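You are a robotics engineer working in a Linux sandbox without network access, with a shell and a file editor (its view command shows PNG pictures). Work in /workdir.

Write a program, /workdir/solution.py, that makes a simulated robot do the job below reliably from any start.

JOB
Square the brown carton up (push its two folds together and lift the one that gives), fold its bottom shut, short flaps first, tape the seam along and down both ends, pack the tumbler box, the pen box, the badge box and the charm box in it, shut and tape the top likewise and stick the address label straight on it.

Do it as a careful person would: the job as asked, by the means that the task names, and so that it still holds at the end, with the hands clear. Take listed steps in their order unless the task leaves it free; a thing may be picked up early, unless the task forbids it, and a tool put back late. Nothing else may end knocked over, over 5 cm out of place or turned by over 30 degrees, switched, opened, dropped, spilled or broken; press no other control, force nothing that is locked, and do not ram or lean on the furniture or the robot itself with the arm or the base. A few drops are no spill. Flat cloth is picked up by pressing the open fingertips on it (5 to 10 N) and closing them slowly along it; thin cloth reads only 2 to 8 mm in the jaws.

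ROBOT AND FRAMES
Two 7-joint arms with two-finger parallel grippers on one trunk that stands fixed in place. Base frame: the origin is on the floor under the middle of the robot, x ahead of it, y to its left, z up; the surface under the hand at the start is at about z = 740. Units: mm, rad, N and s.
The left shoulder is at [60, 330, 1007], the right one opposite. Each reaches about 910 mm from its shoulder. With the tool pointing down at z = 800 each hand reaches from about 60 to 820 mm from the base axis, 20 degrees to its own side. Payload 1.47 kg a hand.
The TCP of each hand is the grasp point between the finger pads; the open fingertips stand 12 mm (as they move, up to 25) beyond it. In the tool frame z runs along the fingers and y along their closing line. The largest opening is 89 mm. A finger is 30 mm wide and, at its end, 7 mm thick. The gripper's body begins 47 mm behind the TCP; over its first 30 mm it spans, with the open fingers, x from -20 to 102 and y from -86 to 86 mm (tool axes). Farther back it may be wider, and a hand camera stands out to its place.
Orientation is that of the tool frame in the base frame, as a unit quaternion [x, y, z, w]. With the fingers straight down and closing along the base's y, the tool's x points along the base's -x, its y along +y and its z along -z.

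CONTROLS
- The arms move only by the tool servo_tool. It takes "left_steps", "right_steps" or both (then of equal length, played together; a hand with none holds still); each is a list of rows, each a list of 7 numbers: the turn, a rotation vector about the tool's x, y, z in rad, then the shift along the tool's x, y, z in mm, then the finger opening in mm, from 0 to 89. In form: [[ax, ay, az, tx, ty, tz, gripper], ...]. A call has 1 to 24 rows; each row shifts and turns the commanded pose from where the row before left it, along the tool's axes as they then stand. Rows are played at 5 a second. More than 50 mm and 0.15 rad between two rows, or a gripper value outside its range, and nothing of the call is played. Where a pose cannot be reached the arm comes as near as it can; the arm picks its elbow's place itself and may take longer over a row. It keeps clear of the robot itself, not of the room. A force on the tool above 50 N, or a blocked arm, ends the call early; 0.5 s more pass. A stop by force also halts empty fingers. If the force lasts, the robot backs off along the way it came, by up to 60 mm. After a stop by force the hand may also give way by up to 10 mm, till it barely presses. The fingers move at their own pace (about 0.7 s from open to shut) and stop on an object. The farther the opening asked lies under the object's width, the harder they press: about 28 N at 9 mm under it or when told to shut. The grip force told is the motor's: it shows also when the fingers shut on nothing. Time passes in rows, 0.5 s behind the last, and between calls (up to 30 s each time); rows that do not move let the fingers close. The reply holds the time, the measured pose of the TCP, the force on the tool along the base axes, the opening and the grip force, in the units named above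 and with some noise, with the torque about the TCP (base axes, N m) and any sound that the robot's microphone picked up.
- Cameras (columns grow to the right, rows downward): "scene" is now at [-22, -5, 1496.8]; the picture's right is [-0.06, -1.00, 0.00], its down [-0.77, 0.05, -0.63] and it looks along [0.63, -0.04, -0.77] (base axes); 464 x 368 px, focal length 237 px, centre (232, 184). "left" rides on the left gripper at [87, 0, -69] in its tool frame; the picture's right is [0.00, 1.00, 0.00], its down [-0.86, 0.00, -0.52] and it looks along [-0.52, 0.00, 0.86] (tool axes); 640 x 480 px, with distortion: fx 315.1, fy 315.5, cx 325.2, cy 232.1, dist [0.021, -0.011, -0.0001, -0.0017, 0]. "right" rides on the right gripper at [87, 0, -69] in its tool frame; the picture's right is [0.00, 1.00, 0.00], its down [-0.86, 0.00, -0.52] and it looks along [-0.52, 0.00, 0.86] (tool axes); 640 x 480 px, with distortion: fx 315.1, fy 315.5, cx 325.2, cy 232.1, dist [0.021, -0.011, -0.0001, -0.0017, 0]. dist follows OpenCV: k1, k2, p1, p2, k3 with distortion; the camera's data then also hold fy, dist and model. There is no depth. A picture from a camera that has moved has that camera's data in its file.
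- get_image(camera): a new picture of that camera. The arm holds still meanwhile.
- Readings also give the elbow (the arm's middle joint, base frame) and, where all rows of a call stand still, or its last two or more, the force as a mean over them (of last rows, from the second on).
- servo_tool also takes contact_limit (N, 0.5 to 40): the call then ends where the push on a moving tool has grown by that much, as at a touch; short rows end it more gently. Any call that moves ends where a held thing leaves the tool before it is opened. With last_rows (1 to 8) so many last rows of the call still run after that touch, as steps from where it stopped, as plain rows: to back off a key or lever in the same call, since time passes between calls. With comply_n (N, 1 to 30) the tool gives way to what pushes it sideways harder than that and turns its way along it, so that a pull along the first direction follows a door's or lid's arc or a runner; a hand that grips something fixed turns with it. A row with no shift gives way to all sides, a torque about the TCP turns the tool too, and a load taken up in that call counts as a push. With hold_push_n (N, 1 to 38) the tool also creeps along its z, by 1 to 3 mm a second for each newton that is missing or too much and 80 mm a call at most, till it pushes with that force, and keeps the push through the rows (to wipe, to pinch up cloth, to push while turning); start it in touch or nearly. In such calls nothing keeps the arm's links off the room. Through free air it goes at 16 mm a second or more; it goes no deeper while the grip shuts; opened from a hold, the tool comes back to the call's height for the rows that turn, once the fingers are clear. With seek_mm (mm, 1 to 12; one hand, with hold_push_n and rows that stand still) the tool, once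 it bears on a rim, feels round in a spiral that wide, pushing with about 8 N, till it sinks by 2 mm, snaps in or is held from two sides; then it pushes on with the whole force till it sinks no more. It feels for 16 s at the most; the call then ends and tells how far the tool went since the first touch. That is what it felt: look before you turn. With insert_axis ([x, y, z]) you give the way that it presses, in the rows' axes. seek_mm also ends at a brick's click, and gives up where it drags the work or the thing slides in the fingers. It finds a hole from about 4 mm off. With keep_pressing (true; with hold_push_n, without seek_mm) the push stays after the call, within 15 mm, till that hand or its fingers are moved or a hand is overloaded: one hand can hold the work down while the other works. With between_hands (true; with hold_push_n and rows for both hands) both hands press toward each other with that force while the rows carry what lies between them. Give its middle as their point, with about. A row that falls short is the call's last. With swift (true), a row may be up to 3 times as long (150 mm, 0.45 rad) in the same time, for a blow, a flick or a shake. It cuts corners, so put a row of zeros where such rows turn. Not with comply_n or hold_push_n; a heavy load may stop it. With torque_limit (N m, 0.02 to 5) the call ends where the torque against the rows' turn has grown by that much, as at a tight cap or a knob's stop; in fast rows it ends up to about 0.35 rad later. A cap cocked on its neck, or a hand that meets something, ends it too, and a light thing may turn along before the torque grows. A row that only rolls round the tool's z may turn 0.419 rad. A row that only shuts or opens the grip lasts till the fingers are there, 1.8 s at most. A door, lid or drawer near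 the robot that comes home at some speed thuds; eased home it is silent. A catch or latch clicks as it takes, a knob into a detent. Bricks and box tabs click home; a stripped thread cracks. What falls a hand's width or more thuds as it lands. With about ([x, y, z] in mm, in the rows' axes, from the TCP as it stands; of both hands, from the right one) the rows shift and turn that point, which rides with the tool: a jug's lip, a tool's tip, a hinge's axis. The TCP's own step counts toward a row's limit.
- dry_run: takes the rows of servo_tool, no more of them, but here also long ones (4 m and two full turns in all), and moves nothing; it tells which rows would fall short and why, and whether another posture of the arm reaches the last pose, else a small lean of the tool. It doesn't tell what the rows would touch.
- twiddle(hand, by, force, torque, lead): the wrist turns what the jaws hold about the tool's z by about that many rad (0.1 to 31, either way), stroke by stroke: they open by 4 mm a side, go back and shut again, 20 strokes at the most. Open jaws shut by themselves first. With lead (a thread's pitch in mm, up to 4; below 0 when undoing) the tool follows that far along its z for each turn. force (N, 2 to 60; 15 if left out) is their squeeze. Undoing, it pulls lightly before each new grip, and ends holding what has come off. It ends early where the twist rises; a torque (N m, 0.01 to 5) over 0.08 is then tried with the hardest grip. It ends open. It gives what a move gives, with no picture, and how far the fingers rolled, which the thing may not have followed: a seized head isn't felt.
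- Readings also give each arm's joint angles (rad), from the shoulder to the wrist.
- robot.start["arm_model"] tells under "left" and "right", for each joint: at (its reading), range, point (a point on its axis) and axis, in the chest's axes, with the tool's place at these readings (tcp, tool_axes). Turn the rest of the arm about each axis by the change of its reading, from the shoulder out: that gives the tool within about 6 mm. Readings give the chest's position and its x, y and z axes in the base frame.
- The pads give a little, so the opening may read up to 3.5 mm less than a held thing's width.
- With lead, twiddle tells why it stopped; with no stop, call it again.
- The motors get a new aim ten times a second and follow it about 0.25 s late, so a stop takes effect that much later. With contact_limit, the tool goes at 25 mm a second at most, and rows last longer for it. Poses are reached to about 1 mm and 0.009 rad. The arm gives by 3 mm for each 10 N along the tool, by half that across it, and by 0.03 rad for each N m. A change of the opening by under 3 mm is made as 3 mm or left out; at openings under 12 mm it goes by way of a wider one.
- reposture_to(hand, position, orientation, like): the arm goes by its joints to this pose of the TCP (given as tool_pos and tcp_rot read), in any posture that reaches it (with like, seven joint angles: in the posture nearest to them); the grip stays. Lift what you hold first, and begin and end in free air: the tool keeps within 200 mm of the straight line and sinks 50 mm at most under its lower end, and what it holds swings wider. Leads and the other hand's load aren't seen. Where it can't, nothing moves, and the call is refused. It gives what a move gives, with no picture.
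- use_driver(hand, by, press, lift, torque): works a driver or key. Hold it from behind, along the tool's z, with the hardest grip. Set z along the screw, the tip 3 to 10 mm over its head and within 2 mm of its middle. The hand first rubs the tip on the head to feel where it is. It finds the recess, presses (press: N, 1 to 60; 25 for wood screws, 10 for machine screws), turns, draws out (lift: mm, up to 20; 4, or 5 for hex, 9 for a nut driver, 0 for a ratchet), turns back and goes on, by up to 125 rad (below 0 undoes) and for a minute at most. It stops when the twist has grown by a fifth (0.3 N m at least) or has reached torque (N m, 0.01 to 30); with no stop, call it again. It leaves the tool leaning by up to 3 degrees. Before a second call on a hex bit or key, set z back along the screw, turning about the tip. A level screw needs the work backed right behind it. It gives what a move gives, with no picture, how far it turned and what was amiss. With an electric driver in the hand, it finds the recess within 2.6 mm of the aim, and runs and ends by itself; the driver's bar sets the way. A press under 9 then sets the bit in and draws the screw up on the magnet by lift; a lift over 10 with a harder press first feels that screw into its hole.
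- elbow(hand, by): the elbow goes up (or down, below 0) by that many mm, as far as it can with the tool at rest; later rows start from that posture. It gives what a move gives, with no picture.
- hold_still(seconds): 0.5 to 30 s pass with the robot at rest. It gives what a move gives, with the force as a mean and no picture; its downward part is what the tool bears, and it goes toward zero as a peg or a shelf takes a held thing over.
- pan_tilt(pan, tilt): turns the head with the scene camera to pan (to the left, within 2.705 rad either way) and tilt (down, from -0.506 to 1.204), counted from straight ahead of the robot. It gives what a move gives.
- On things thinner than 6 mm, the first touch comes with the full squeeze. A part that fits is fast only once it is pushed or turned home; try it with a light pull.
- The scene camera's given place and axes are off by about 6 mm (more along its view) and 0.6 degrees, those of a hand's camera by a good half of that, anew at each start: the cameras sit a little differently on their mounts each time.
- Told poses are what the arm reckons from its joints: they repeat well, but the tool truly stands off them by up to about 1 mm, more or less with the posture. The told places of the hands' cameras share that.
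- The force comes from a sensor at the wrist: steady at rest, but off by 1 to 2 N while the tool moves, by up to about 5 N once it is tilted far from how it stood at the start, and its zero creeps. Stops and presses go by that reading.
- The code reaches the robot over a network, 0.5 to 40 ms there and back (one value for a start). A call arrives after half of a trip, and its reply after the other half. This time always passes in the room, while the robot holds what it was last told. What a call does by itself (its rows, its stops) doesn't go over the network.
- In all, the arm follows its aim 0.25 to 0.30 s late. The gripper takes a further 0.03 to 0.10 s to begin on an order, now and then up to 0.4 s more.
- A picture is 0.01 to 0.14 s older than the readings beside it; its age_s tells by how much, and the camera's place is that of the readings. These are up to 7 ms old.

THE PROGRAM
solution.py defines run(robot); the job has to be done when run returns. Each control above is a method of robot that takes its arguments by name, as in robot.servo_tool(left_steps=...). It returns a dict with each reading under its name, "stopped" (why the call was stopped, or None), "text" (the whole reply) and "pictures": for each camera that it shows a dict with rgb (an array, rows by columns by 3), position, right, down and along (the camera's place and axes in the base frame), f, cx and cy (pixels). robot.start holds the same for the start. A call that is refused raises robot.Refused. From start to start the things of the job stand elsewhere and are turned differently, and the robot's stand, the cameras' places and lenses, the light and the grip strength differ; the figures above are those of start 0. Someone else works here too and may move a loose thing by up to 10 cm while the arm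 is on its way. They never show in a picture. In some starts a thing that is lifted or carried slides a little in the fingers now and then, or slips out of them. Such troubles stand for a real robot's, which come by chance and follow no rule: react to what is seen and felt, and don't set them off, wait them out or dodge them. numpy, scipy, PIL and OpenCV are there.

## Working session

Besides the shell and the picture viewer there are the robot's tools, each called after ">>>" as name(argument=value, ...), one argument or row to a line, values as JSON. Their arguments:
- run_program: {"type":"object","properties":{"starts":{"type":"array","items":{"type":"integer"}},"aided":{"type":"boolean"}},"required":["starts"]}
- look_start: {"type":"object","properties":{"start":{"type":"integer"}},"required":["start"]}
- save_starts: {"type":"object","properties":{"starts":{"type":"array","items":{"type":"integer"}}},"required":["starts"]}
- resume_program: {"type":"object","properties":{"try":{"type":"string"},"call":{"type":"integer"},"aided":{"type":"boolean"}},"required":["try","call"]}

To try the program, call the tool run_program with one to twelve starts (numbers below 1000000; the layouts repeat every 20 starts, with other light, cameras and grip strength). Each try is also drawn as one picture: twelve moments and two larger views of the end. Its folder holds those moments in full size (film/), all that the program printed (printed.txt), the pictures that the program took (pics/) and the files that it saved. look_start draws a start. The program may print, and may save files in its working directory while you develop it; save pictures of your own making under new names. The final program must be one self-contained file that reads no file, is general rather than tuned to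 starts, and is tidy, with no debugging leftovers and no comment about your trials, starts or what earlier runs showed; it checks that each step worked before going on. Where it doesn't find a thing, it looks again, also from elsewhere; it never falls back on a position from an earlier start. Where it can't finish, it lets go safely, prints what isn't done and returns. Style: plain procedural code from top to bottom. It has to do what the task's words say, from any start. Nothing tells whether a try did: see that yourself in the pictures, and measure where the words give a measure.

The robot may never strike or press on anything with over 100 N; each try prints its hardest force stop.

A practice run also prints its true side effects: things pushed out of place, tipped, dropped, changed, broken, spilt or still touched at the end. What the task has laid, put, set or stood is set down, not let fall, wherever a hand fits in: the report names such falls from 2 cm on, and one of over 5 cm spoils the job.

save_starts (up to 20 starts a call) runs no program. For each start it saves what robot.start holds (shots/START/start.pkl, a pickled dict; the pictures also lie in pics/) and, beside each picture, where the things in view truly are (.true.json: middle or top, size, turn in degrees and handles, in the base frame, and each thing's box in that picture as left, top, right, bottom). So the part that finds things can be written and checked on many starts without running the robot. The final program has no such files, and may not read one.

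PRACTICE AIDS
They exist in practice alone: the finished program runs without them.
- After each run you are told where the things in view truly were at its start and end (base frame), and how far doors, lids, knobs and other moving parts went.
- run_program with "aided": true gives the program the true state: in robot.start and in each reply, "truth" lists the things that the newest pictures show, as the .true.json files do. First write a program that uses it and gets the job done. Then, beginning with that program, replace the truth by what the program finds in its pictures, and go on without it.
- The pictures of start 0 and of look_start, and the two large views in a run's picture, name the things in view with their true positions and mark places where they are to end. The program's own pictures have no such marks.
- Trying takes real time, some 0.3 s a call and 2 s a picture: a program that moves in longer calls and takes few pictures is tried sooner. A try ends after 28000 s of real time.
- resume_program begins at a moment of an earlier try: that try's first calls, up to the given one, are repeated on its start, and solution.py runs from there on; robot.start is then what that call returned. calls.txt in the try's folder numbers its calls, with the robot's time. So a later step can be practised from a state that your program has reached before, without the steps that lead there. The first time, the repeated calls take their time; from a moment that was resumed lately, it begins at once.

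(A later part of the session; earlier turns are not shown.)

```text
truly, at the start (base frame, mm): brown carton middle [521.0, -339.0, 742.0], turned -9.0 degrees; tumbler box middle [607.0, 193.0, 768.0], turned 175.0 degrees; brown carton inside top [514.0, -383.0, 828.0], turned -9.0 degrees; pen box middle [525.0, -36.0, 752.0], turned -20.0 degrees; badge box middle [538.0, 88.0, 755.0], turned 104.0 degrees; charm box middle [678.0, -153.0, 752.0], turned -145.0 degrees; address label middle [705.0, 17.0, 830.0], turned -108.0 degrees; brown carton left bottom flap middle [472.0, -423.0, 749.0], turned to 0.0 degrees (shut 90.0, open 0.0); brown carton left wall middle [486.0, -334.0, 749.0], turned to 2.0 degrees (shut 90.0, open 0.0); brown carton front bottom flap middle [506.0, -432.0, 742.0], turned to 0.0 degrees (shut 90.0, open 0.0); label block middle [705.0, 17.0, 785.0], turned -108.0 degrees; brown carton left top flap middle [500.0, -245.0, 749.0], turned to 0.0 degrees (shut 90.0, open 0.0); brown carton front top flap middle [536.0, -247.0, 742.0], turned to 0.0 degrees (shut 90.0, open 0.0); brown carton back bottom flap middle [674.0, -459.0, 752.0], turned to 0.0 degrees (shut 90.0, open 0.0); brown carton back wall middle [689.0, -366.0, 752.0], turned to 178.0 degrees (shut 90.0, open 0.0)
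truly, at the end (base frame, mm): brown carton middle [427.0, -277.0, 876.0], turned -61.0 degrees; tumbler box middle [607.0, 193.0, 768.0], turned 175.0 degrees; brown carton inside top [503.0, -235.0, 921.0], turned -61.0 degrees; pen box middle [439.0, 90.0, 752.0], turned -120.0 degrees; badge box middle [538.0, 88.0, 755.0], turned 104.0 degrees; address label middle [705.0, 17.0, 830.0], turned -108.0 degrees; brown carton front bottom flap middle [465.0, -256.0, 927.0], turned to 90.3 degrees (shut 90.0, open 0.0); brown carton front top flap middle [428.0, -277.0, 783.0], turned to 0.2 degrees (shut 90.0, open 0.0); brown carton back bottom flap middle [541.0, -213.0, 927.0], turned to 90.3 degrees (shut 90.0, open 0.0); brown carton left bottom flap middle [465.0, -165.0, 923.0], turned to 90.0 degrees (shut 90.0, open 0.0)
truly, parts that move: brown carton left bottom flap turns from 90 (shut) to 0 (open) degrees: 0 at the start, 0 to 109.1 on the way, 90 at the end; brown carton left wall turns from 90 (shut) to 0 (open) degrees: 2 at the start, 2 to 131.1 on the way, 90.2 at the end; brown carton front bottom flap turns from 90 (shut) to 0 (open) degrees: 0 at the start, 0 to 90.3 on the way, 90.3 at the end; brown carton left top flap turns from 90 (shut) to 0 (open) degrees: 0 at the start, 0 to 0.4 on the way, 0.2 at the end; brown carton front top flap turns from 90 (shut) to 0 (open) degrees: 0 at the start, -0.2 to 1.2 on the way, 0.2 at the end; brown carton back bottom flap turns from 90 (shut) to 0 (open) degrees: 0 at the start, 0 to 90.3 on the way, 90.3 at the end; brown carton back wall turns from 90 (shut) to 0 (open) degrees: 178 at the start, 48.9 to 178 on the way, 89.8 at the end; brown carton back top flap turns from 90 (shut) to 0 (open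) degrees: 0 at the start, 0 to 2 on the way, 1.8 at the end
A stroke of tape was broken off: no tape comes off the roll.
Stopped: 'NoneType' object is not subscriptable. Not done: taping the bottom, turning the carton over, packing the boxes, folding the top, taping the top, sticking the label on.

start 164: the program ran to its end; ended at 402 s after 189 calls; force stops 0; side effects: none; picture: runs/064_start164/film.png
truly, at the start (base frame, mm): brown carton middle [556.0, -238.0, 742.0], turned -100.0 degrees; tumbler box middle [509.0, 186.0, 768.0], turned 118.0 degrees; brown carton inside top [512.0, -230.0, 828.0], turned -100.0 degrees; pen box middle [490.0, -43.0, 752.0], turned -174.0 degrees; badge box middle [646.0, 131.0, 755.0], turned -60.0 degrees; charm box middle [632.0, 43.0, 752.0], turned -25.0 degrees; address label middle [750.0, 25.0, 830.0], turned -90.0 degrees; brown carton back bottom flap middle [433.0, -389.0, 752.0], turned to 0.0 degrees (shut 90.0, open 0.0); brown carton front bottom flap middle [463.0, -221.0, 742.0], turned to 0.0 degrees (shut 90.0, open 0.0); brown carton back wall middle [525.0, -405.0, 752.0], turned to 178.0 degrees (shut 90.0, open 0.0); brown carton left bottom flap middle [474.0, -188.0, 749.0], turned to 0.0 degrees (shut 90.0, open 0.0); brown carton left wall middle [562.0, -204.0, 749.0], turned to 2.0 degrees (shut 90.0, open 0.0); brown carton back top flap middle [618.0, -422.0, 752.0], turned to 0.0 degrees (shut 90.0, open 0.0); brown carton front top flap middle [648.0, -255.0, 742.0], turned to 0.0 degrees (shut 90.0, open 0.0); brown carton left top flap middle [651.0, -220.0, 749.0], turned to 0.0 degrees (shut 90.0, open 0.0); label block middle [750.0, 25.0, 785.0],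 turned -90.0 degrees
truly, at the end (base frame, mm): brown carton middle [432.0, -280.0, 876.0], turned -61.0 degrees; tumbler box middle [509.0, 186.0, 768.0], turned 118.0 degrees; brown carton inside top [508.0, -238.0, 921.0], turned -61.0 degrees; pen box middle [497.0, 30.0, 752.0], turned -149.0 degrees; badge box middle [646.0, 131.0, 755.0], turned -60.0 degrees; charm box middle [632.0, 43.0, 752.0], turned -25.0 degrees; address label middle [750.0, 25.0, 830.0], turned -90.0 degrees; brown carton front bottom flap middle [470.0, -259.0, 927.0], turned to 90.3 degrees (shut 90.0, open 0.0); blue tape gun middle [577.0, -641.0, 769.0], turned 10.0 degrees; brown carton front top flap middle [433.0, -280.0, 783.0], turned to 1.2 degrees (shut 90.0, open 0.0); brown carton back bottom flap middle [546.0, -217.0, 927.0], turned to 90.3 degrees (shut 90.0, open 0.0); brown carton left bottom flap middle [470.0, -170.0, 923.0], turned to 90.0 degrees (shut 90.0, open 0.0)
truly, parts that move: brown carton back bottom flap turns from 90 (shut) to 0 (open) degrees: 0 at the start, 0 to 90.3 on the way, 90.3 at the end; brown carton front bottom flap turns from 90 (shut) to 0 (open) degrees: 0 at the start, 0 to 90.3 on the way, 90.3 at the end; brown carton back wall turns from 90 (shut) to 0 (open) degrees: 178 at the start, 48.9 to 178 on the way, 90.2 at the end; brown carton left bottom flap turns from 90 (shut) to 0 (open) degrees: 0 at the start, 0 to 107.4 on the way, 90 at the end; brown carton left wall turns from 90 (shut) to 0 (open) degrees: 2 at the start, 2 to 131.1 on the way, 89.8 at the end; brown carton back top flap turns from 90 (shut) to 0 (open) degrees: 0 at the start, 0 to 1.8 on the way, 0.8 at the end; brown carton front top flap turns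 from 90 (shut) to 0 (open) degrees: 0 at the start, -0.2 to 1.2 on the way, 1.2 at the end; brown carton left top flap turns from 90 (shut) to 0 (open) degrees: 0 at the start, 0 to 0 on the way, -0 at the end
Stopped: 'NoneType' object is not subscriptable. Not done: taping the bottom, turning the carton over, packing the boxes, folding the top, taping the top, sticking the label on.

start 165: the program ran to its end; ended at 417 s after 197 calls; force stops 0; side effects: none; picture: runs/064_start165/film.png
truly, at the start (base frame, mm): brown carton middle [455.0, -76.0, 742.0], turned -118.0 degrees; tumbler box middle [501.0, 340.0, 768.0], turned -20.0 degrees; brown carton inside top [416.0, -55.0, 828.0], turned -118.0 degrees; pen box middle [405.0, 222.0, 752.0], turned 21.0 degrees; badge box middle [619.0, 63.0, 755.0], turned 91.0 degrees; charm box middle [675.0, 208.0, 752.0], turned -177.0 degrees; address label middle [571.0, 189.0, 830.0], turned -78.0 degrees; brown carton back wall middle [374.0, -226.0, 752.0], turned to 178.0 degrees (shut 90.0, open 0.0); brown carton left wall middle [471.0, -46.0, 749.0], turned to 2.0 degrees (shut 90.0, open 0.0); brown carton back top flap middle [457.0, -271.0, 752.0], turned to 0.0 degrees (shut 90.0, open 0.0); brown carton front top flap middle [537.0, -121.0, 742.0], turned to 0.0 degrees (shut 90.0, open 0.0); brown carton left top flap middle [551.0, -88.0, 749.0], turned to 0.0 degrees (shut 90.0, open 0.0); brown carton back bottom flap middle [291.0, -181.0, 752.0], turned to 0.0 degrees (shut 90.0, open 0.0); brown carton front bottom flap middle [372.0, -32.0, 742.0], turned to 0.0 degrees (shut 90.0, open 0.0); brown carton left bottom flap middle [392.0, -3.0, 749.0], turned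 to 0.0 degrees (shut 90.0, open 0.0); label block middle [571.0, 189.0, 785.0], turned -78.0 degrees
truly, at the end (base frame, mm): brown carton middle [413.0, -220.0, 876.0], turned -60.0 degrees; tumbler box middle [501.0, 340.0, 768.0], turned -20.0 degrees; brown carton inside top [488.0, -176.0, 921.0], turned -60.0 degrees; pen box middle [405.0, 222.0, 752.0], turned 21.0 degrees; badge box middle [619.0, 63.0, 755.0], turned 91.0 degrees; charm box middle [675.0, 208.0, 752.0], turned -177.0 degrees; address label middle [571.0, 189.0, 830.0], turned -78.0 degrees; blue tape gun middle [482.0, -443.0, 769.0], turned 35.0 degrees; brown carton front bottom flap middle [450.0, -198.0, 927.0], turned to 90.3 degrees (shut 90.0, open 0.0); label block middle [571.0, 189.0, 785.0], turned -78.0 degrees; brown carton front top flap middle [413.0, -219.0, 783.0], turned to 0.8 degrees (shut 90.0, open 0.0)
truly, parts that move: brown carton back wall turns from 90 (shut) to 0 (open) degrees: 178 at the start, 49 to 178 on the way, 90.4 at the end; brown carton left wall turns from 90 (shut) to 0 (open) degrees: 2 at the start, 2 to 131 on the way, 89.6 at the end; brown carton back top flap turns from 90 (shut) to 0 (open) degrees: 0 at the start, 0 to 1.8 on the way, 1.1 at the end; brown carton front top flap turns from 90 (shut) to 0 (open) degrees: 0 at the start, 0 to 1.1 on the way, 0.8 at the end; brown carton left top flap turns from 90 (shut) to 0 (open) degrees: 0 at the start, 0 to 0 on the way, -0 at the end; brown carton back bottom flap turns from 90 (shut) to 0 (open) degrees: 0 at the start, 0 to 90.3 on the way, 90.3 at the end; brown carton front bottom flap turns from 90 (shut) to 0 (open) degrees: 0 at the start, 0 to 90.3 on the way, 90.3 at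 the end; brown carton left bottom flap turns from 90 (shut) to 0 (open) degrees: 0 at the start, 0 to 107.8 on the way, 90 at the end
Stopped: 'NoneType' object is not subscriptable. Not done: taping the bottom, turning the carton over, packing the boxes, folding the top, taping the top, sticking the label on.

start 166: the program ran to its end; ended at 394 s after 182 calls; force stops 0; side effects: none; picture: runs/064_start166/film.png
truly, at the start (base frame, mm): brown carton middle [601.0, -47.0, 742.0], turned -101.0 degrees; tumbler box middle [744.0, 351.0, 768.0], turned 173.0 degrees; brown carton inside top [558.0, -39.0, 828.0], turned -101.0 degrees; pen box middle [644.0, 120.0, 752.0], turned -2.0 degrees; badge box middle [557.0, 224.0, 755.0], turned 156.0 degrees; charm box middle [797.0, 14.0, 752.0], turned -64.0 degrees; address label middle [732.0, 224.0, 830.0], turned -92.0 degrees; brown carton back bottom flap middle [477.0, -196.0, 752.0], turned to 0.0 degrees (shut 90.0, open 0.0); brown carton front bottom flap middle [509.0, -29.0, 742.0], turned to 0.0 degrees (shut 90.0, open 0.0); brown carton back wall middle [570.0, -214.0, 752.0], turned to 178.0 degrees (shut 90.0, open 0.0); brown carton left bottom flap middle [520.0, 4.0, 749.0], turned to 0.0 degrees (shut 90.0, open 0.0); label block middle [732.0, 224.0, 785.0], turned -92.0 degrees; brown carton left wall middle [608.0, -13.0, 749.0], turned to 2.0 degrees (shut 90.0, open 0.0); brown carton back top flap middle [662.0, -232.0, 752.0], turned to 0.0 degrees (shut 90.0, open 0.0); brown carton front top flap middle [694.0, -65.0, 742.0], turned to 0.0 degrees (shut 90.0, open 0.0); brown carton left top flap middle [696.0, -29.0, 749.0], turned to 0.0 degrees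 (shut 90.0, open 0.0)
truly, at the end (base frame, mm): brown carton middle [448.0, -268.0, 876.0], turned -63.0 degrees; tumbler box middle [744.0, 351.0, 768.0], turned 173.0 degrees; brown carton inside top [525.0, -229.0, 921.0], turned -63.0 degrees; pen box middle [461.0, 213.0, 752.0], turned 90.0 degrees; badge box middle [557.0, 224.0, 755.0], turned 156.0 degrees; charm box middle [797.0, 14.0, 752.0], turned -64.0 degrees; address label middle [732.0, 224.0, 830.0], turned -92.0 degrees; brown carton front bottom flap middle [486.0, -249.0, 927.0], turned to 90.3 degrees (shut 90.0, open 0.0); blue tape gun middle [612.0, -502.0, 769.0], turned -12.0 degrees; brown carton front top flap middle [448.0, -268.0, 783.0], turned to 0.5 degrees (shut 90.0, open 0.0); brown carton back bottom flap middle [564.0, -209.0, 927.0], turned to 90.3 degrees (shut 90.0, open 0.0)
truly, parts that move: brown carton back bottom flap turns from 90 (shut) to 0 (open) degrees: 0 at the start, 0 to 90.3 on the way, 90.3 at the end; brown carton front bottom flap turns from 90 (shut) to 0 (open) degrees: 0 at the start, 0 to 90.3 on the way, 90.3 at the end; brown carton back wall turns from 90 (shut) to 0 (open) degrees: 178 at the start, 49.2 to 178 on the way, 90.3 at the end; brown carton left bottom flap turns from 90 (shut) to 0 (open) degrees: 0 at the start, 0 to 105.4 on the way, 90 at the end; brown carton left wall turns from 90 (shut) to 0 (open) degrees: 2 at the start, 2 to 130.8 on the way, 89.7 at the end; brown carton back top flap turns from 90 (shut) to 0 (open) degrees: 0 at the start, -0.2 to 2.3 on the way, 1.8 at the end; brown carton front top flap turns from 90 (shut) to 0 (open) degrees: 0 at the start, 0 to 1.2 on the way, 0.5 at the end; brown carton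 left top flap turns from 90 (shut) to 0 (open) degrees: 0 at the start, 0 to 0 on the way, -0 at the end
Stopped: 'NoneType' object is not subscriptable. Not done: taping the bottom, turning the carton over, packing the boxes, folding the top, taping the top, sticking the label on.

start 167: the program ran to its end; ended at 374 s after 180 calls; force stops 0; side effects: none; picture: runs/064_start167/film.png
truly, at the start (base frame, mm): brown carton middle [540.0, -160.0, 742.0], turned -90.0 degrees; tumbler box middle [571.0, 279.0, 768.0], turned -54.0 degrees; brown carton inside top [495.0, -160.0, 828.0], turned -90.0 degrees; pen box middle [565.0, 22.0, 752.0], turned -1.0 degrees; badge box middle [488.0, 102.0, 755.0], turned -109.0 degrees; charm box middle [739.0, -48.0, 752.0], turned -139.0 degrees; address label middle [750.0, 75.0, 830.0], turned -90.0 degrees; brown carton back bottom flap middle [446.0, -330.0, 752.0], turned to 0.0 degrees (shut 90.0, open 0.0); brown carton front bottom flap middle [446.0, -160.0, 742.0], turned to 0.0 degrees (shut 90.0, open 0.0); brown carton left bottom flap middle [450.0, -125.0, 749.0], turned to 0.0 degrees (shut 90.0, open 0.0); brown carton back wall middle [540.0, -330.0, 752.0], turned to 178.0 degrees (shut 90.0, open 0.0); brown carton left wall middle [540.0, -125.0, 749.0], turned to 2.0 degrees (shut 90.0, open 0.0); brown carton back top flap middle [634.0, -330.0, 752.0], turned to 0.0 degrees (shut 90.0, open 0.0); brown carton front top flap middle [634.0, -160.0, 742.0], turned to 0.0 degrees (shut 90.0, open 0.0); brown carton left top flap middle [630.0, -125.0, 749.0], turned to 0.0 degrees (shut 90.0, open 0.0); label block middle [750.0, 75.0, 785.0], turned -90.0 degrees
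truly, at the end (base frame, mm): brown carton middle [431.0, -275.0, 876.0], turned -61.0 degrees; tumbler box middle [571.0, 279.0, 768.0], turned -54.0 degrees; brown carton inside top [506.0, -233.0, 921.0], turned -61.0 degrees; pen box middle [565.0, 22.0, 752.0], turned -1.0 degrees; badge box middle [488.0, 102.0, 755.0], turned -109.0 degrees; charm box middle [739.0, -48.0, 752.0], turned -139.0 degrees; address label middle [750.0, 75.0, 830.0], turned -90.0 degrees; brown carton front bottom flap middle [468.0, -254.0, 927.0], turned to 90.3 degrees (shut 90.0, open 0.0); blue tape gun middle [582.0, -596.0, 769.0], turned 10.0 degrees; brown carton front top flap middle [431.0, -275.0, 783.0], turned to 0.4 degrees (shut 90.0, open 0.0); brown carton back bottom flap middle [545.0, -213.0, 927.0], turned to 90.3 degrees (shut 90.0, open 0.0); brown carton left bottom flap middle [468.0, -165.0, 923.0], turned to 90.0 degrees (shut 90.0, open 0.0)
truly, parts that move: brown carton back bottom flap turns from 90 (shut) to 0 (open) degrees: 0 at the start, 0 to 90.3 on the way, 90.3 at the end; brown carton front bottom flap turns from 90 (shut) to 0 (open) degrees: 0 at the start, 0 to 90.3 on the way, 90.3 at the end; brown carton left bottom flap turns from 90 (shut) to 0 (open) degrees: 0 at the start, 0 to 104.5 on the way, 90 at the end; brown carton back wall turns from 90 (shut) to 0 (open) degrees: 178 at the start, 49.5 to 178 on the way, 90.6 at the end; brown carton left wall turns from 90 (shut) to 0 (open) degrees: 2 at the start, 2 to 130.5 on the way, 89.4 at the end; brown carton back top flap turns from 90 (shut) to 0 (open) degrees: 0 at the start, 0 to 2.2 on the way, 2.1 at the end; brown carton front top flap turns from 90 (shut) to 0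 (open) degrees: 0 at the start, -0.1 to 1.3 on the way, 0.4 at the end; brown carton left top flap turns from 90 (shut) to 0 (open) degrees: 0 at the start, 0 to 0 on the way, -0 at the end
Stopped: 'NoneType' object is not subscriptable. Not done: taping the bottom, turning the carton over, packing the boxes, folding the top, taping the top, sticking the label on.

start 168: the program ran to its end; ended at 381 s after 182 calls; force stops 1, the hardest at 52 N; side effects: none; picture: runs/064_start168/film.png
truly, at the start (base frame, mm): brown carton middle [490.0, -60.0, 742.0], turned -90.0 degrees; tumbler box middle [546.0, 298.0, 768.0], turned -22.0 degrees; brown carton inside top [445.0, -60.0, 828.0], turned -90.0 degrees; pen box middle [431.0, 122.0, 752.0], turned -12.0 degrees; badge box middle [584.0, 157.0, 755.0], turned -105.0 degrees; charm box middle [384.0, 250.0, 752.0], turned 167.0 degrees; address label middle [700.0, 175.0, 830.0], turned -90.0 degrees; brown carton left wall middle [490.0, -25.0, 749.0], turned to 2.0 degrees (shut 90.0, open 0.0); brown carton left bottom flap middle [400.0, -25.0, 749.0], turned to 0.0 degrees (shut 90.0, open 0.0); brown carton front bottom flap middle [396.0, -60.0, 742.0], turned to 0.0 degrees (shut 90.0, open 0.0); brown carton left top flap middle [580.0, -25.0, 749.0], turned to 0.0 degrees (shut 90.0, open 0.0); brown carton front top flap middle [584.0, -60.0, 742.0], turned to 0.0 degrees (shut 90.0, open 0.0); brown carton back wall middle [490.0, -230.0, 752.0], turned to 178.0 degrees (shut 90.0, open 0.0); brown carton back bottom flap middle [396.0, -230.0, 752.0], turned to 0.0 degrees (shut 90.0, open 0.0); brown carton back top flap middle [584.0, -230.0, 752.0], turned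 to 0.0 degrees (shut 90.0, open 0.0); label block middle [700.0, 175.0, 785.0], turned -90.0 degrees
truly, at the end (base frame, mm): brown carton middle [437.0, -252.0, 876.0], turned -62.0 degrees; tumbler box middle [546.0, 298.0, 768.0], turned -22.0 degrees; brown carton inside top [513.0, -211.0, 921.0], turned -62.0 degrees; pen box middle [430.0, 151.0, 752.0], turned 0.0 degrees; badge box middle [584.0, 157.0, 755.0], turned -105.0 degrees; charm box middle [384.0, 250.0, 752.0], turned 167.0 degrees; address label middle [700.0, 175.0, 830.0], turned -90.0 degrees; blue tape gun middle [551.0, -489.0, 769.0], turned 11.0 degrees; brown carton front bottom flap middle [475.0, -231.0, 927.0], turned to 90.3 degrees (shut 90.0, open 0.0); brown carton front top flap middle [437.0, -251.0, 783.0], turned to 0.7 degrees (shut 90.0, open 0.0)
truly, parts that move: brown carton left wall turns from 90 (shut) to 0 (open) degrees: 2 at the start, 2 to 131 on the way, 89.8 at the end; brown carton left bottom flap turns from 90 (shut) to 0 (open) degrees: 0 at the start, 0 to 106.9 on the way, 90 at the end; brown carton front bottom flap turns from 90 (shut) to 0 (open) degrees: 0 at the start, 0 to 90.3 on the way, 90.3 at the end; brown carton left top flap turns from 90 (shut) to 0 (open) degrees: 0 at the start, 0 to 0 on the way, -0 at the end; brown carton front top flap turns from 90 (shut) to 0 (open) degrees: 0 at the start, 0 to 1.3 on the way, 0.7 at the end; brown carton back wall turns from 90 (shut) to 0 (open) degrees: 178 at the start, 49 to 178 on the way, 90.2 at the end; brown carton back bottom flap turns from 90 (shut) to 0 (open) degrees: 0 at the start, 0 to 90.3 on the way, 90.3 at the end; brown carton back top flap turns from 90 (shut) to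 0 (open) degrees: 0 at the start, 0 to 2 on the way, 1.2 at the end
Stopped: 'NoneType' object is not subscriptable. Not done: taping the bottom, turning the carton over, packing the boxes, folding the top, taping the top, sticking the label on.

start 169: the program ran to its end; ended at 561 s after 283 calls; force stops 0; side effects: none; picture: runs/064_start169/film.png
truly, at the start (base frame, mm): brown carton middle [486.0, -248.0, 742.0], turned -76.0 degrees; tumbler box middle [494.0, 191.0, 768.0], turned -116.0 degrees; brown carton inside top [443.0, -259.0, 828.0], turned -76.0 degrees; pen box middle [476.0, -6.0, 752.0], turned -110.0 degrees; badge box middle [366.0, 119.0, 755.0], turned 61.0 degrees; charm box middle [777.0, 31.0, 752.0], turned -15.0 degrees; address label middle [643.0, 30.0, 830.0], turned -97.0 degrees; brown carton back wall middle [528.0, -413.0, 752.0], turned to 178.0 degrees (shut 90.0, open 0.0); brown carton back bottom flap middle [437.0, -436.0, 752.0], turned to 0.0 degrees (shut 90.0, open 0.0); label block middle [643.0, 30.0, 785.0], turned -97.0 degrees; brown carton front bottom flap middle [395.0, -272.0, 742.0], turned to 0.0 degrees (shut 90.0, open 0.0); brown carton left bottom flap middle [390.0, -237.0, 749.0], turned to 0.0 degrees (shut 90.0, open 0.0); brown carton left wall middle [477.0, -214.0, 749.0], turned to 2.0 degrees (shut 90.0, open 0.0); brown carton back top flap middle [619.0, -390.0, 752.0], turned to 0.0 degrees (shut 90.0, open 0.0); brown carton front top flap middle [577.0, -225.0, 742.0], turned to 0.0 degrees (shut 90.0, open 0.0); brown carton left top flap middle [564.0, -192.0, 749.0], turned to 0.0 degrees (shut 90.0, open 0.0)
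truly, at the end (base frame, mm): brown carton middle [412.0, -258.0, 876.0], turned -61.0 degrees; tumbler box middle [494.0, 191.0, 768.0], turned -116.0 degrees; brown carton inside top [488.0, -216.0, 921.0], turned -61.0 degrees; pen box middle [460.0, 32.0, 752.0], turned -150.0 degrees; badge box middle [366.0, 119.0, 755.0], turned 61.0 degrees; charm box middle [777.0, 31.0, 752.0], turned -15.0 degrees; address label middle [643.0, 30.0, 830.0], turned -97.0 degrees; blue tape gun middle [554.0, -665.0, 769.0], turned -7.0 degrees; brown carton front bottom flap middle [450.0, -237.0, 927.0], turned to 90.3 degrees (shut 90.0, open 0.0); brown carton front top flap middle [413.0, -257.0, 783.0], turned to 0.5 degrees (shut 90.0, open 0.0); brown carton back bottom flap middle [527.0, -195.0, 927.0], turned to 90.3 degrees (shut 90.0, open 0.0)
truly, parts that move: brown carton back wall turns from 90 (shut) to 0 (open) degrees: 178 at the start, 48.8 to 178 on the way, 90.2 at the end; brown carton back bottom flap turns from 90 (shut) to 0 (open) degrees: 0 at the start, 0 to 90.3 on the way, 90.3 at the end; brown carton front bottom flap turns from 90 (shut) to 0 (open) degrees: 0 at the start, -0.1 to 90.3 on the way, 90.3 at the end; brown carton left bottom flap turns from 90 (shut) to 0 (open) degrees: 0 at the start, 0 to 103.7 on the way, 90 at the end; brown carton left wall turns from 90 (shut) to 0 (open) degrees: 2 at the start, 2 to 131.2 on the way, 89.8 at the end; brown carton back top flap turns from 90 (shut) to 0 (open) degrees: 0 at the start, 0 to 2.2 on the way, 1.3 at the end; brown carton front top flap turns from 90 (shut) to 0 (open) degrees: 0 at the start, 0 to 0.9 on the way, 0.5 at the end; brown carton left top flap turns from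 90 (shut) to 0 (open) degrees: 0 at the start, 0 to 0 on the way, -0 at the end
A stroke of tape was broken off: the gun or the carton has shifted.
Stopped: 'NoneType' object is not subscriptable. Not done: taping the bottom, turning the carton over, packing the boxes, folding the top, taping the top, sticking the label on.

start 170: the program ran to its end; ended at 419 s after 197 calls; force stops 0; side effects: none; picture: runs/064_start170/film.png
truly, at the start (base frame, mm): brown carton middle [500.0, -134.0, 742.0], turned -100.0 degrees; tumbler box middle [620.0, 163.0, 768.0], turned -74.0 degrees; brown carton inside top [456.0, -126.0, 828.0], turned -100.0 degrees; pen box middle [493.0, 39.0, 752.0], turned 174.0 degrees; badge box middle [476.0, 167.0, 755.0], turned 29.0 degrees; charm box middle [406.0, 255.0, 752.0], turned 162.0 degrees; address label middle [740.0, 105.0, 830.0], turned -107.0 degrees; brown carton back top flap middle [563.0, -317.0, 752.0], turned to 0.0 degrees (shut 90.0, open 0.0); brown carton back wall middle [471.0, -301.0, 752.0], turned to 178.0 degrees (shut 90.0, open 0.0); brown carton front top flap middle [592.0, -150.0, 742.0], turned to 0.0 degrees (shut 90.0, open 0.0); brown carton left top flap middle [594.0, -114.0, 749.0], turned to 0.0 degrees (shut 90.0, open 0.0); brown carton left wall middle [505.0, -99.0, 749.0], turned to 2.0 degrees (shut 90.0, open 0.0); brown carton back bottom flap middle [378.0, -285.0, 752.0], turned to 0.0 degrees (shut 90.0, open 0.0); brown carton front bottom flap middle [407.0, -118.0, 742.0], turned to 0.0 degrees (shut 90.0, open 0.0); brown carton left bottom flap middle [417.0, -84.0, 749.0], turned to 0.0 degrees (shut 90.0, open 0.0); leaflet middle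 [875.0, -210.0, 873.0], turned -86.0 degrees
truly, at the end (base frame, mm): brown carton middle [456.0, -230.0, 876.0], turned -62.0 degrees; tumbler box middle [620.0, 163.0, 768.0], turned -74.0 degrees; brown carton inside top [532.0, -189.0, 921.0], turned -62.0 degrees; pen box middle [387.0, 119.0, 752.0], turned -90.0 degrees; badge box middle [476.0, 167.0, 755.0], turned 29.0 degrees; charm box middle [406.0, 255.0, 752.0], turned 162.0 degrees; address label middle [740.0, 105.0, 830.0], turned -107.0 degrees; blue tape gun middle [609.0, -518.0, 769.0], turned 21.0 degrees; brown carton front bottom flap middle [494.0, -209.0, 927.0], turned to 90.3 degrees (shut 90.0, open 0.0); brown carton front top flap middle [457.0, -229.0, 783.0], turned to 1.1 degrees (shut 90.0, open 0.0)
truly, parts that move: brown carton back top flap turns from 90 (shut) to 0 (open) degrees: 0 at the start, 0 to 2 on the way, 0.8 at the end; brown carton back wall turns from 90 (shut) to 0 (open) degrees: 178 at the start, 49.2 to 178 on the way, 90.2 at the end; brown carton front top flap turns from 90 (shut) to 0 (open) degrees: 0 at the start, 0 to 1.1 on the way, 1.1 at the end; brown carton left top flap turns from 90 (shut) to 0 (open) degrees: 0 at the start, 0 to 0 on the way, -0 at the end; brown carton left wall turns from 90 (shut) to 0 (open) degrees: 2 at the start, 2 to 130.8 on the way, 89.8 at the end; brown carton back bottom flap turns from 90 (shut) to 0 (open) degrees: 0 at the start, 0 to 90.3 on the way, 90.3 at the end; brown carton front bottom flap turns from 90 (shut) to 0 (open) degrees: 0 at the start, 0 to 90.3 on the way, 90.3 at the end; brown carton left bottom flap turns from 90 (shut) to 0 (open) degrees: 0 at the start, 0 to 103.8 on the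 way, 90 at the end
Stopped: 'NoneType' object is not subscriptable. Not done: taping the bottom, turning the carton over, packing the boxes, folding the top, taping the top, sticking the label on.

start 179: the program ran to its end; ended at 372 s after 171 calls; force stops 0; side effects: none; picture: runs/064_start179/film.png
truly, at the start (base frame, mm): brown carton middle [555.0, -161.0, 742.0], turned -84.0 degrees; tumbler box middle [757.0, 235.0, 768.0], turned 64.0 degrees; brown carton inside top [510.0, -165.0, 828.0], turned -84.0 degrees; pen box middle [598.0, 72.0, 752.0], turned 101.0 degrees; badge box middle [464.0, 167.0, 755.0], turned -157.0 degrees; charm box middle [549.0, 285.0, 752.0], turned -144.0 degrees; address label middle [706.0, 63.0, 830.0], turned -107.0 degrees; brown carton front bottom flap middle [461.0, -171.0, 742.0], turned to 0.0 degrees (shut 90.0, open 0.0); brown carton left bottom flap middle [461.0, -135.0, 749.0], turned to 0.0 degrees (shut 90.0, open 0.0); brown carton back bottom flap middle [480.0, -340.0, 752.0], turned to 0.0 degrees (shut 90.0, open 0.0); brown carton left wall middle [551.0, -126.0, 749.0], turned to 2.0 degrees (shut 90.0, open 0.0); brown carton back wall middle [573.0, -329.0, 752.0], turned to 178.0 degrees (shut 90.0, open 0.0); brown carton front top flap middle [648.0, -150.0, 742.0], turned to 0.0 degrees (shut 90.0, open 0.0); brown carton left top flap middle [640.0, -116.0, 749.0], turned to 0.0 degrees (shut 90.0, open 0.0); brown carton back top flap middle [666.0, -319.0, 752.0], turned to 0.0 degrees (shut 90.0, open 0.0); label block middle [706.0, 63.0, 785.0], turned -107.0 degrees
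truly, at the end (base frame, mm): brown carton middle [452.0, -266.0, 876.0], turned -61.0 degrees; tumbler box middle [757.0, 235.0, 768.0], turned 64.0 degrees; brown carton inside top [528.0, -225.0, 921.0], turned -61.0 degrees; pen box middle [598.0, 72.0, 752.0], turned 101.0 degrees; badge box middle [464.0, 167.0, 755.0], turned -157.0 degrees; charm box middle [549.0, 285.0, 752.0], turned -144.0 degrees; address label middle [706.0, 63.0, 830.0], turned -107.0 degrees; brown carton front bottom flap middle [490.0, -245.0, 927.0], turned to 90.3 degrees (shut 90.0, open 0.0); brown carton front top flap middle [452.0, -266.0, 783.0], turned to 0.3 degrees (shut 90.0, open 0.0)
truly, parts that move: brown carton front bottom flap turns from 90 (shut) to 0 (open) degrees: 0 at the start, 0 to 90.3 on the way, 90.3 at the end; brown carton left bottom flap turns from 90 (shut) to 0 (open) degrees: 0 at the start, 0 to 106.8 on the way, 90 at the end; brown carton back bottom flap turns from 90 (shut) to 0 (open) degrees: 0 at the start, 0 to 90.3 on the way, 90.3 at the end; brown carton left wall turns from 90 (shut) to 0 (open) degrees: 2 at the start, 2 to 130.3 on the way, 89.7 at the end; brown carton back wall turns from 90 (shut) to 0 (open) degrees: 178 at the start, 49.7 to 178 on the way, 90.3 at the end; brown carton front top flap turns from 90 (shut) to 0 (open) degrees: 0 at the start, -0.3 to 1.1 on the way, 0.3 at the end; brown carton left top flap turns from 90 (shut) to 0 (open) degrees: 0 at the start, 0 to 0 on the way, -0 at the end; brown carton back top flap turns from 90 (shut) to 0 (open) degrees: 0 at the start, -0.1 to 2.4 on the way, 1.8 at the end
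Stopped: 'NoneType' object is not subscriptable. Not done: taping the bottom, turning the carton over, packing the boxes, folding the top, taping the top, sticking the label on.
```

```bash
cd /workdir/runs; grep -A22 "RAISED.*NoneType" 064_start160/log.txt | head -40; grep -n "RAISED\|STOP\|RESUMED" 064_start162/log.txt | cut -c1-220
```

```text
388 RAISED hold_beside_seam TypeError("'NoneType' object is not subscriptable") Traceback (most recent call last):
  File "solution.py", line 2029, in wrapped
    try: r = f(*a, **k)
             ~^^^^^^^^^
  File "solution.py", line 1691, in hold_beside_seam
    back_off('left', shifted(aim('left'), 35 * Z))
    ~~~~~~~~^^^^^^^^^^^^^^^^^^^^^^^^^^^^^^^^^^^^^^
  File "solution.py", line 344, in back_off
    stopped = go(hand, path[0], step=15)
  File "solution.py", line 317, in go
    return move({hand: path}, **options)
  File "solution.py", line 2000, in move
    r = _move(paths, *a, **k)
  File "solution.py", line 304, in move
    return move({hand: poses[hand][first + int(lost[1]):] for hand in paths}, step, twist, resumes - 1, **limits)
  File "solution.py", line 1999, in move
    if len(a) > 2: log('RESUMED', list(paths), state['readings']['stopped'][:70], *[force(h) for h in paths])
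                                               ~~~~~~~~~~~~~~~~~~~~~~~~~~~~^^^^^
TypeError: 'NoneType' object is not subscriptable

388 RAISED run_tape TypeError("'NoneType' object is not subscriptable") Traceback (most recent call last):
  File "solution.py", line 2029, in wrapped
    try: r = f(*a, **k)
             ~^^^^^^^^^
  File "solution.py", line 1782, in run_tape
    hold_beside_seam(top)
    ~~~~~~~~~~~~~~~~^^^^^
  File "solution.py", line 2029, in wrapped
    try: r = f(*a, **k)
             ~^^^^^^^^^
  File "solution.py", line 1691, in hold_beside_seam
    back_off('left', shifted(aim('left'), 35 * Z))
    ~~~~~~~~^^^^^^^^^^^^^^^^^^^^^^^^^^^^^^^^^^^^^^
  File "solution.py", line 344, in back_off
    stopped = go(hand, path[0], step=15)
  File "solution.py", line 317, in go
    return move({hand: path}, **options)
  File "solution.py", line 2000, in move
    r = _move(paths, *a, **k)
  File "solution.py", line 304, in move
35:47 raise_fold<square_up l [354 -10 764] F[ 0.7  0.2 -0.1] w0.0 r [ 432 -452  767] F[-0.2  0.2  0.6] w0.0  STOP stopped in row 2 (left hand): the force on the tool changed by as much as was asked; the commanded pose no
64:117 travel<turn_carton l [346 222 965] F[ 0.7  0.3 -0.7] w44.4  STOP the left arm fell short
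73:144 turn_carton<persist l [489 -48 882] F[1.5 3.3 1.1] w44.4 r [ 496 -351  883] F[ 0.5 -3.4  0.1] w41.7  STOP stopped in row 12 (left hand): the force on the tool changed by as much as was asked; the commanded pose no
82:158 turn_carton<persist l [394 -72 893] F[0.3 1.6 0. ] w44.7 r [ 546 -333  896] F[ 1.  -1.8 -0.4] w54.9  STOP stopped in row 9 (left hand): the force on the tool changed by as much as was asked; the commanded pose now
159:327 RESUMED ['left'] stopped in row 11 (right hand): the force on the tool changed by as mu [-0.3  4.   8.1]
161:329 touch_right_end<run_tape r [ 630 -470  973] F[ 1.3 -2.3 -4. ] w21.9 g28 | l [ 437.1 -130.5  949.1] F[-1.1  3.9 24.8] T[-0.6  2.2 -1.5]  STOP stopped in row 11 (right hand): the force on the tool changed by as muc
175:339 RAISED run_tape RuntimeError('no tape comes off the roll') 
183:351 RESUMED ['left'] stopped in row 4 (right hand): the held thing left the tool; the comma [1.4 1.7 8.7]
184:352 RESUMED ['left'] stopped in row 3 (left hand): the held thing left the tool; the comman [1.1 1.2 7.6]
187:353 lay_gun_down<tape_seam r [ 494 -539  909] F[0.6 0.1 0.2] w0.0 g20  STOP stopped in row 4 (right hand): the held thing left the tool; the commanded pose is now the measured one
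191:358 RESUMED ['left'] stopped in row 5 (left hand): the held thing left the tool; the comman [1.6 0.4 0.2]
223:443 flip_gun<turn_gun_round r [ 601 -637  998] F[1.  0.  0.2] w0.0 g23  STOP stopped in row 7 (right hand): the held thing left the tool; the commanded pose is now the measured one
233:462 turn_gun_round<take_gun r [ 514 -776  812] F[-0.3  1.4  0.2] w56.1  STOP stopped in row 1 (right hand): the force on the tool changed by as much as was asked; the commanded pose now l
240:477 turn_gun_round<take_gun r [ 509 -778  870] F[-0.9  4.3  1.4] w55.2  STOP stopped in row 4 (right hand): the force on the tool passed its limit at 50 N (the readings are from after the
247:492 turn_gun_round<take_gun r [ 510 -778  872] F[-1.1  4.8  2. ] w55.5  STOP stopped in row 4 (right hand): the force on the tool passed its limit at 50 N (the readings are from after the
253:505 travel<turn_gun_round r [ 508 -778  888] F[-0.3  1.9  1.6] w55.5  STOP stopped in row 17 (right hand): the force on the tool passed its limit at 50 N (the readings are from after th
254:505 RAISED turn_gun_round RuntimeError('a move was stopped: stopped in row 17 (right hand): the force on the tool passed its limit at 50 N (the readings are from after the stop); the commanded pose is now the measure
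255:505 RAISED take_gun RuntimeError('a move was stopped: stopped in row 17 (right hand): the force on the tool passed its limit at 50 N (the readings are from after the stop); the commanded pose is now the measured one'
256:505 RAISED keep_gun_at_home RuntimeError('a move was stopped: stopped in row 17 (right hand): the force on the tool passed its limit at 50 N (the readings are from after the stop); the commanded pose is now the measu
281:540 RESUMED ['left'] stopped in row 4 (right hand): the force on the tool passed its limit  [-0.2  2.5  8.7]
283:541 turn_gun_round<take_gun r [ 510 -778  874] F[-1.5  6.3  2.6] w55.2  STOP stopped in row 4 (right hand): the force on the tool passed its limit at 50 N (the readings are from after the
291:557 RESUMED ['left'] stopped in row 1 (right hand): the force on the tool changed by as muc [0.4 2.5 8.3]
293:558 turn_gun_round<take_gun r [ 514 -776  818] F[-0.9  4.   1.6] w55.5  STOP stopped in row 1 (right hand): the force on the tool changed by as much as was asked; the commanded pose now l
300:574 RESUMED ['left'] stopped in row 4 (right hand): the force on the tool passed its limit  [0.8 1.5 7.9]
302:575 turn_gun_round<take_gun r [ 509 -778  865] F[0.4 3.2 0.7] w55.5  STOP stopped in row 4 (right hand): the force on the tool passed its limit at 50 N (the readings are from after the
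309:590 RESUMED ['left'] stopped in row 4 (right hand): the force on the tool passed its limit  [0.7 1.8 7.1]
311:591 turn_gun_round<take_gun r [ 509 -777  869] F[-1.   5.6  2.1] w55.5  STOP stopped in row 4 (right hand): the force on the tool passed its limit at 50 N (the readings are from after the
318:606 RESUMED ['left'] stopped in row 4 (right hand): the force on the tool passed its limit  [ 2.6 -0.6  7. ]
320:607 turn_gun_round<take_gun r [ 509 -778  874] F[0.1 4.8 1.8] w55.2  STOP stopped in row 4 (right hand): the force on the tool passed its limit at 50 N (the readings are from after the
326:620 RESUMED ['left'] stopped in row 17 (right hand): the force on the tool passed its limit [ 2.7 -1.   7.6]
328:622 travel<turn_gun_round r [ 507 -779  888] F[0.  3.  1.3] w55.5  STOP stopped in row 17 (right hand): the force on the tool passed its limit at 50 N (the readings are from after th
329:622 RAISED turn_gun_round RuntimeError('a move was stopped: stopped in row 17 (right hand): the force on the tool passed its limit at 50 N (the readings are from after the stop); the commanded pose is now the measure
330:622 RAISED take_gun RuntimeError('a move was stopped: stopped in row 17 (right hand): the force on the tool passed its limit at 50 N (the readings are from after the stop); the commanded pose is now the measured one'
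331:622 RAISED tape_seam RuntimeError('a move was stopped: stopped in row 17 (right hand): the force on the tool passed its limit at 50 N (the readings are from after the stop); the commanded pose is now the measured one
333:624 RESUMED ['left'] stopped in row 5 (left hand): the held thing left the tool; the comman [1.9 0.  0.8]
```

```bash
cd /workdir/runs; sed -i "s/state\['readings'\]\['stopped'\]\[:70\]/str(state['readings']['stopped'])[:70]/" ../src/d0_debug.py; sed -n 150,256p 064_start162/log.txt | cut -c1-230
```

```text
308 == poise_gun 928.5
310 poise_gun<tape_seam r [ 453 -566 1021] F[ 1.  -0.1 -3.7] w21.9 g28  
314 SWING right [-0.7 -0.4  0.   2.5  0.9  0.6  1.8] [ 1.4 -0.9 -1.4  1.6  0.2  1.3 -0.3] True
315 poise_gun<tape_seam r [ 563 -350 1188] F[ 0.3 -0.4 -3.8] w21.9 g28  
317 ELBOW right [  57.  -540.9 1217. ] [ 111.1 -614.1 1079.9] [1.59, -1.41, -1.07, 1.87, -0.48, 1.11, 0.31]
318 == run_tape 928.5
318 == touch_right_end 928.5
320 touch_right_end<run_tape r [ 643 -491 1064] F[ 0.5 -0.5 -3.4] w21.9 g28  
325 touch_right_end<run_tape r [ 642 -491  973] F[ 0.5 -0.3 -3.7] w21.9 g28 | l [ 436.9 -130.2  949.3] F[-0.4  3.2 21.5] T[ 0.2  1.  -1.8]  
327 RESUMED ['left'] stopped in row 11 (right hand): the force on the tool changed by as mu [-0.3  4.   8.1]
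329 touch_right_end<run_tape l [ 437 -130  949] F[-1.1  3.9 24.8] w78.9  
329 touch_right_end<run_tape r [ 630 -470  973] F[ 1.3 -2.3 -4. ] w21.9 g28 | l [ 437.1 -130.5  949.1] F[-1.1  3.9 24.8] T[-0.6  2.2 -1.5]  STOP stopped in row 11 (right hand): the force on the tool changed by as much as was asked
329    -> touch_right_end -2.6
329 == allow_for_slide -2.5659138108226225
329    -> allow_for_slide -2.6
329 == roll -7.5659138108226225
330 roll<run_tape r [ 630 -467  973] F[ 4.1 -8.2 -3. ] w21.9 g28 | l [ 437.8 -130.3  949.1] F[-1.1  4.1 24.9] T[ 0.   0.9 -2. ]  
331 roll<run_tape r [ 630 -466  983] F[ 4.6 -7.6 -4.6] w22.5 g28 | l [ 437.8 -130.3  949.1] F[-0.9  4.2 24.9] T[ 0.1  1.1 -2.6]  
332 roll<run_tape r [ 630 -466  983] F[ 5.2 -9.1 -3.9] w22.5 g28 | l [ 437.9 -130.3  949.1] F[-1.1  4.2 24.8] T[-0.1  1.  -2. ]  
333 roll<run_tape r [ 630 -466  994] F[ 5.  -9.  -4.8] w22.5 g28 | l [ 437.9 -130.2  949.1] F[-0.9  4.  24.9] T[ 0.   1.1 -2.1]  
334 roll<run_tape r [ 629 -466 1006] F[ 5.7 -8.5 -5. ] w22.5 g28 | l [ 437.9 -130.2  949.1] F[-1.   4.1 24.9] T[ 0.1  1.  -2.3]  
334    -> roll -5.0
336 round_corner<run_tape r [ 623 -453 1038] F[ 4.5 -7.6 -4.7] w22.5 g28 | l [ 437.9 -130.2  949.1] F[-1.1  4.3 25.1] T[ 0.2  1.1 -2.3]  
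338 round_corner<run_tape r [ 622 -449 1046] F[ 3.  -3.7  0.5] w21.9 g27 | l [ 437.9 -130.2  949.1] F[-1.2  4.3 25. ] T[ 0.2  0.9 -1.7]  
339 round_corner<run_tape r [ 621 -447 1049] F[ 0.3 -0.5 -3.8] w21.9 g28 | l [ 437.9 -130.2  949.1] F[-0.8  3.6 24.9] T[ 0.4  1.1 -1.8]  
339 RAISED run_tape RuntimeError('no tape comes off the roll') 
339 == lift_gun 928.5
340 back_off<lift_gun r [ 621 -446 1064] F[ 0.3 -0.2 -3.7] w21.9 g28  
341 back_off<lift_gun r [ 621 -446 1082] F[ 0.5 -1.3 -4.7] w21.9 g28  
344 lift_gun<tape_seam r [ 563 -348 1189] F[ 0.4 -0.1 -3.8] w21.9 g28  
344 == lay_gun_down
348 SWING right [ 1.3 -1.1 -0.9  2.2 -1.3  1.   0. ] [-0.7 -0.4  0.   2.5  0.9  0.6  1.8] True
349 travel<lay_gun_down r [ 492 -539 1001] F[ 0.1  0.1 -3.7] w21.9 g28  
351 RESUMED ['left'] stopped in row 4 (right hand): the held thing left the tool; the comma [1.4 1.7 8.7]
352 RESUMED ['left'] stopped in row 3 (left hand): the held thing left the tool; the comman [1.1 1.2 7.6]
353 lay_gun_down<tape_seam l [ 439 -132  950] F[ 3.7 -4.1 22.1] w77.1  
353 lay_gun_down<tape_seam l [ 439 -132  950] F[ 3.7 -4.1 22.1] w77.1  
353 lay_gun_down<tape_seam r [ 494 -539  909] F[0.6 0.1 0.2] w0.0 g20  STOP stopped in row 4 (right hand): the held thing left the tool; the commanded pose is now the measured one
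354 set_jaws<release r [ 493 -539  910] F[0.6 0.2 0.4] w55.5 g0  
355 back_off<lay_gun_down r [ 480 -538  924] F[0.8 0.1 0.4] w55.5  
357 back_off<lay_gun_down r [ 480 -538  950] F[1.  0.  0.2] w55.5  
358 RESUMED ['left'] stopped in row 5 (left hand): the held thing left the tool; the comman [1.6 0.4 0.2]
359 back_off<tape_seam l [ 437 -127 1037] F[1.8 0.3 0.2] w75.9  
359 back_off<tape_seam l [ 437 -127 1037] F[1.8 0.3 0.2] w75.9  
359 == keep_gun_at_home
363 travel<park l [ 330  461 1019] F[ 0.3 -0.1  0.3] w75.9  
368 travel<look r [ 492 -507 1031] F[ 0.8 -0.1  0. ] w88.8  
368 SPOT v19 gun [ 459.8 -567.6] 75.7 form 1 clear true [460.0, -571.0, 767.0] 75.0
372 travel<look r [ 416 -542 1031] F[0.8 0.4 0. ] w88.8  
372 SPOT v20 gun [ 456.2 -569.1] 75.3 form 1 clear true [459.0, -572.0, 767.0] 75.0
372 == take_gun
376 travel<look r [ 412 -543 1031] F[0.7 0.3 0.3] w88.8  
376 SPOT v21 gun [ 454.1 -568.3] 75.3 form 1 clear true [458.0, -572.0, 767.0] 75.0
376 == turn_gun_round
381 travel<turn_gun_round r [ 403 -700  880] F[ 0.4 -0.5  0.5] w55.5  
383 turn_gun_round<take_gun r [ 403 -691  817] F[ 0.3 -0.6  0.7] w55.5  
385 turn_gun_round<take_gun r [ 406 -679  772] F[ 0.8 -0.4  0.1] w55.5  
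386 set_jaws<turn_gun_round r [ 406 -680  773] F[ 0.8 -0.7  0.2] w21.9  
398 turn_gun_round<take_gun r [ 448 -604  773] F[0.8 0.5 0.4] w21.9  
399 set_jaws<release r [ 448 -604  774] F[ 0.9 -0.2  0.5] w55.5  
401 back_off<turn_gun_round r [ 418 -605  879] F[ 0.8 -0.1  0.2] w55.5  
406 travel<look r [ 516 -595 1032] F[ 0.6 -0.1  0.3] w88.5  
406 SPOT v23 gun [ 566.6 -616.5] 1.3 form 1 clear true [564.0, -620.0, 767.0] 0.0
406 == turn_gun_round
414 travel<turn_gun_round r [ 383 -605  858] F[ 0.9  0.3 -0.1] w55.5  
416 turn_gun_round<take_gun r [ 410 -604  808] F[0.5 0.2 0.6] w55.5  
418 turn_gun_round<take_gun r [ 439 -603  773] F[0.5 0.6 0.2] w55.5  
419 set_jaws<turn_gun_round r [ 439 -603  773] F[ 0.8 -0.1  0.3] w21.9  
419 == flip_gun -1
425 flip_gun<turn_gun_round r [ 439 -603 1079] F[ 0.9 -0.2 -3.9] w21.9 g29  
433 travel<flip_gun r [ 734 -636 1074] F[ 0.  -0.3 -3.5] w21.9 g28  
436 flip_gun<turn_gun_round r [ 734 -637 1023] F[ 0.6  0.1 -4. ] w21.9 g28  
440 flip_gun<turn_gun_round r [ 666 -636 1014] F[ 0.4  0.9 -4.1] w21.9 g28  
443 flip_gun<turn_gun_round r [ 601 -637  998] F[1.  0.  0.2] w0.0 g23  STOP stopped in row 7 (right hand): the held thing left the tool; the commanded pose is now the measured one
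446 set_jaws<release r [ 601 -636  996] F[0.9 0.3 0.5] w56.1  
448 back_off<turn_gun_round r [ 503 -637 1046] F[1.1 0.4 0. ] w56.1  
450 travel<look r [ 515 -594 1030] F[ 0.8 -0.4  0.1] w88.8  
450 SPOT v25 gun [ 616.1 -704.9] 28.2 form 0 clear true [613.0, -705.0, 769.0] 28.0
453 travel<look r [ 573 -676 1030] F[0.7 0.7 0. ] w88.8  
453 SPOT v26 gun [ 617.1 -706.2] 28.2 form 0 clear true [613.0, -705.0, 769.0] 28.0
453 == turn_gun_round
460 travel<turn_gun_round r [ 510 -777  885] F[ 3.4 17.5 10.3] w55.2  
461 turn_gun_round<take_gun r [ 514 -776  817] F[-1.7 12.   6.2] w55.2  
462 turn_gun_round<take_gun r [ 514 -776  812] F[-0.3  1.4  0.2] w56.1  STOP stopped in row 1 (right hand): the force on the tool changed by as much as was asked; the commanded pose now l
463 set_jaws<release r [ 515 -776  812] F[0.2 1.3 0.8] w56.1  
465 back_off<turn_gun_round r [ 493 -777  911] F[ 2.3 11.7 -5.8] w53.7  
469 travel<look r [ 575 -679 1032] F[ 0.7 -0.1  0.1] w88.8  
469 SPOT v28 gun [ 617.  -706.7] 28.2 form 0 clear true [613.0, -705.0, 769.0] 28.0
469 == turn_gun_round
475 travel<turn_gun_round r [ 512 -778  887] F[ 2.3 19.  11. ] w54.9  
477 turn_gun_round<take_gun r [ 509 -778  870] F[-0.9  4.3  1.4] w55.2  STOP stopped in row 4 (right hand): the force on the tool passed its limit at 50 N (the readings are from after the
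478 set_jaws<release r [ 510 -778  871] F[-1.4  4.3  1.2] w55.2  
480 back_off<turn_gun_round r [ 488 -778  969] F[ 2.9 11.7 -6.4] w53.7  
484 travel<look r [ 576 -681 1033] F[0.6 0.1 0.3] w88.8  
484 SPOT v30 gun [ 616.8 -706.9] 28.2 form 0 clear true [613.0, -705.0, 769.0] 28.0
484 == turn_gun_round
490 travel<turn_gun_round r [ 512 -777  888] F[ 3.  21.1 12.8] w54.9  
492 turn_gun_round<take_gun r [ 510 -778  872] F[-1.1  4.8  2. ] w55.5  STOP stopped in row 4 (right hand): the force on the tool passed its limit at 50 N (the readings are from after the
492 set_jaws<release r [ 510 -778  873] F[-1.   4.7  2.1] w55.2  
494 back_off<turn_gun_round r [ 490 -777  968] F[ 3.6 15.4 -8.5] w53.7  
498 travel<look r [ 574 -682 1032] F[0.4 0.3 0. ] w88.8  
498 SPOT v32 gun [ 617. -707.] 27.8 form 0 clear true [613.0, -705.0, 769.0] 28.0
498 == turn_gun_round
505 travel<turn_gun_round r [ 508 -778  888] F[-0.3  1.9  1.6] w55.5  STOP stopped in row 17 (right hand): the force on the tool passed its limit at 50 N (the readings are from after th
505 RAISED turn_gun_round RuntimeError('a move was stopped: stopped in row 17 (right hand): the force on the tool passed its limit at 50 N (the readings are from after the stop); the commanded pose is now the measured one') 
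505 RAISED take_gun RuntimeError('a move was stopped: stopped in row 17 (right hand): the force on the tool passed its limit at 50 N (the readings are from after the stop); the commanded pose is now the measured one') 
505 RAISED keep_gun_at_home RuntimeError('a move was stopped: stopped in row 17 (right hand): the force on the tool passed its limit at 50 N (the readings are from after the stop); the commanded pose is now the measured one') 
```

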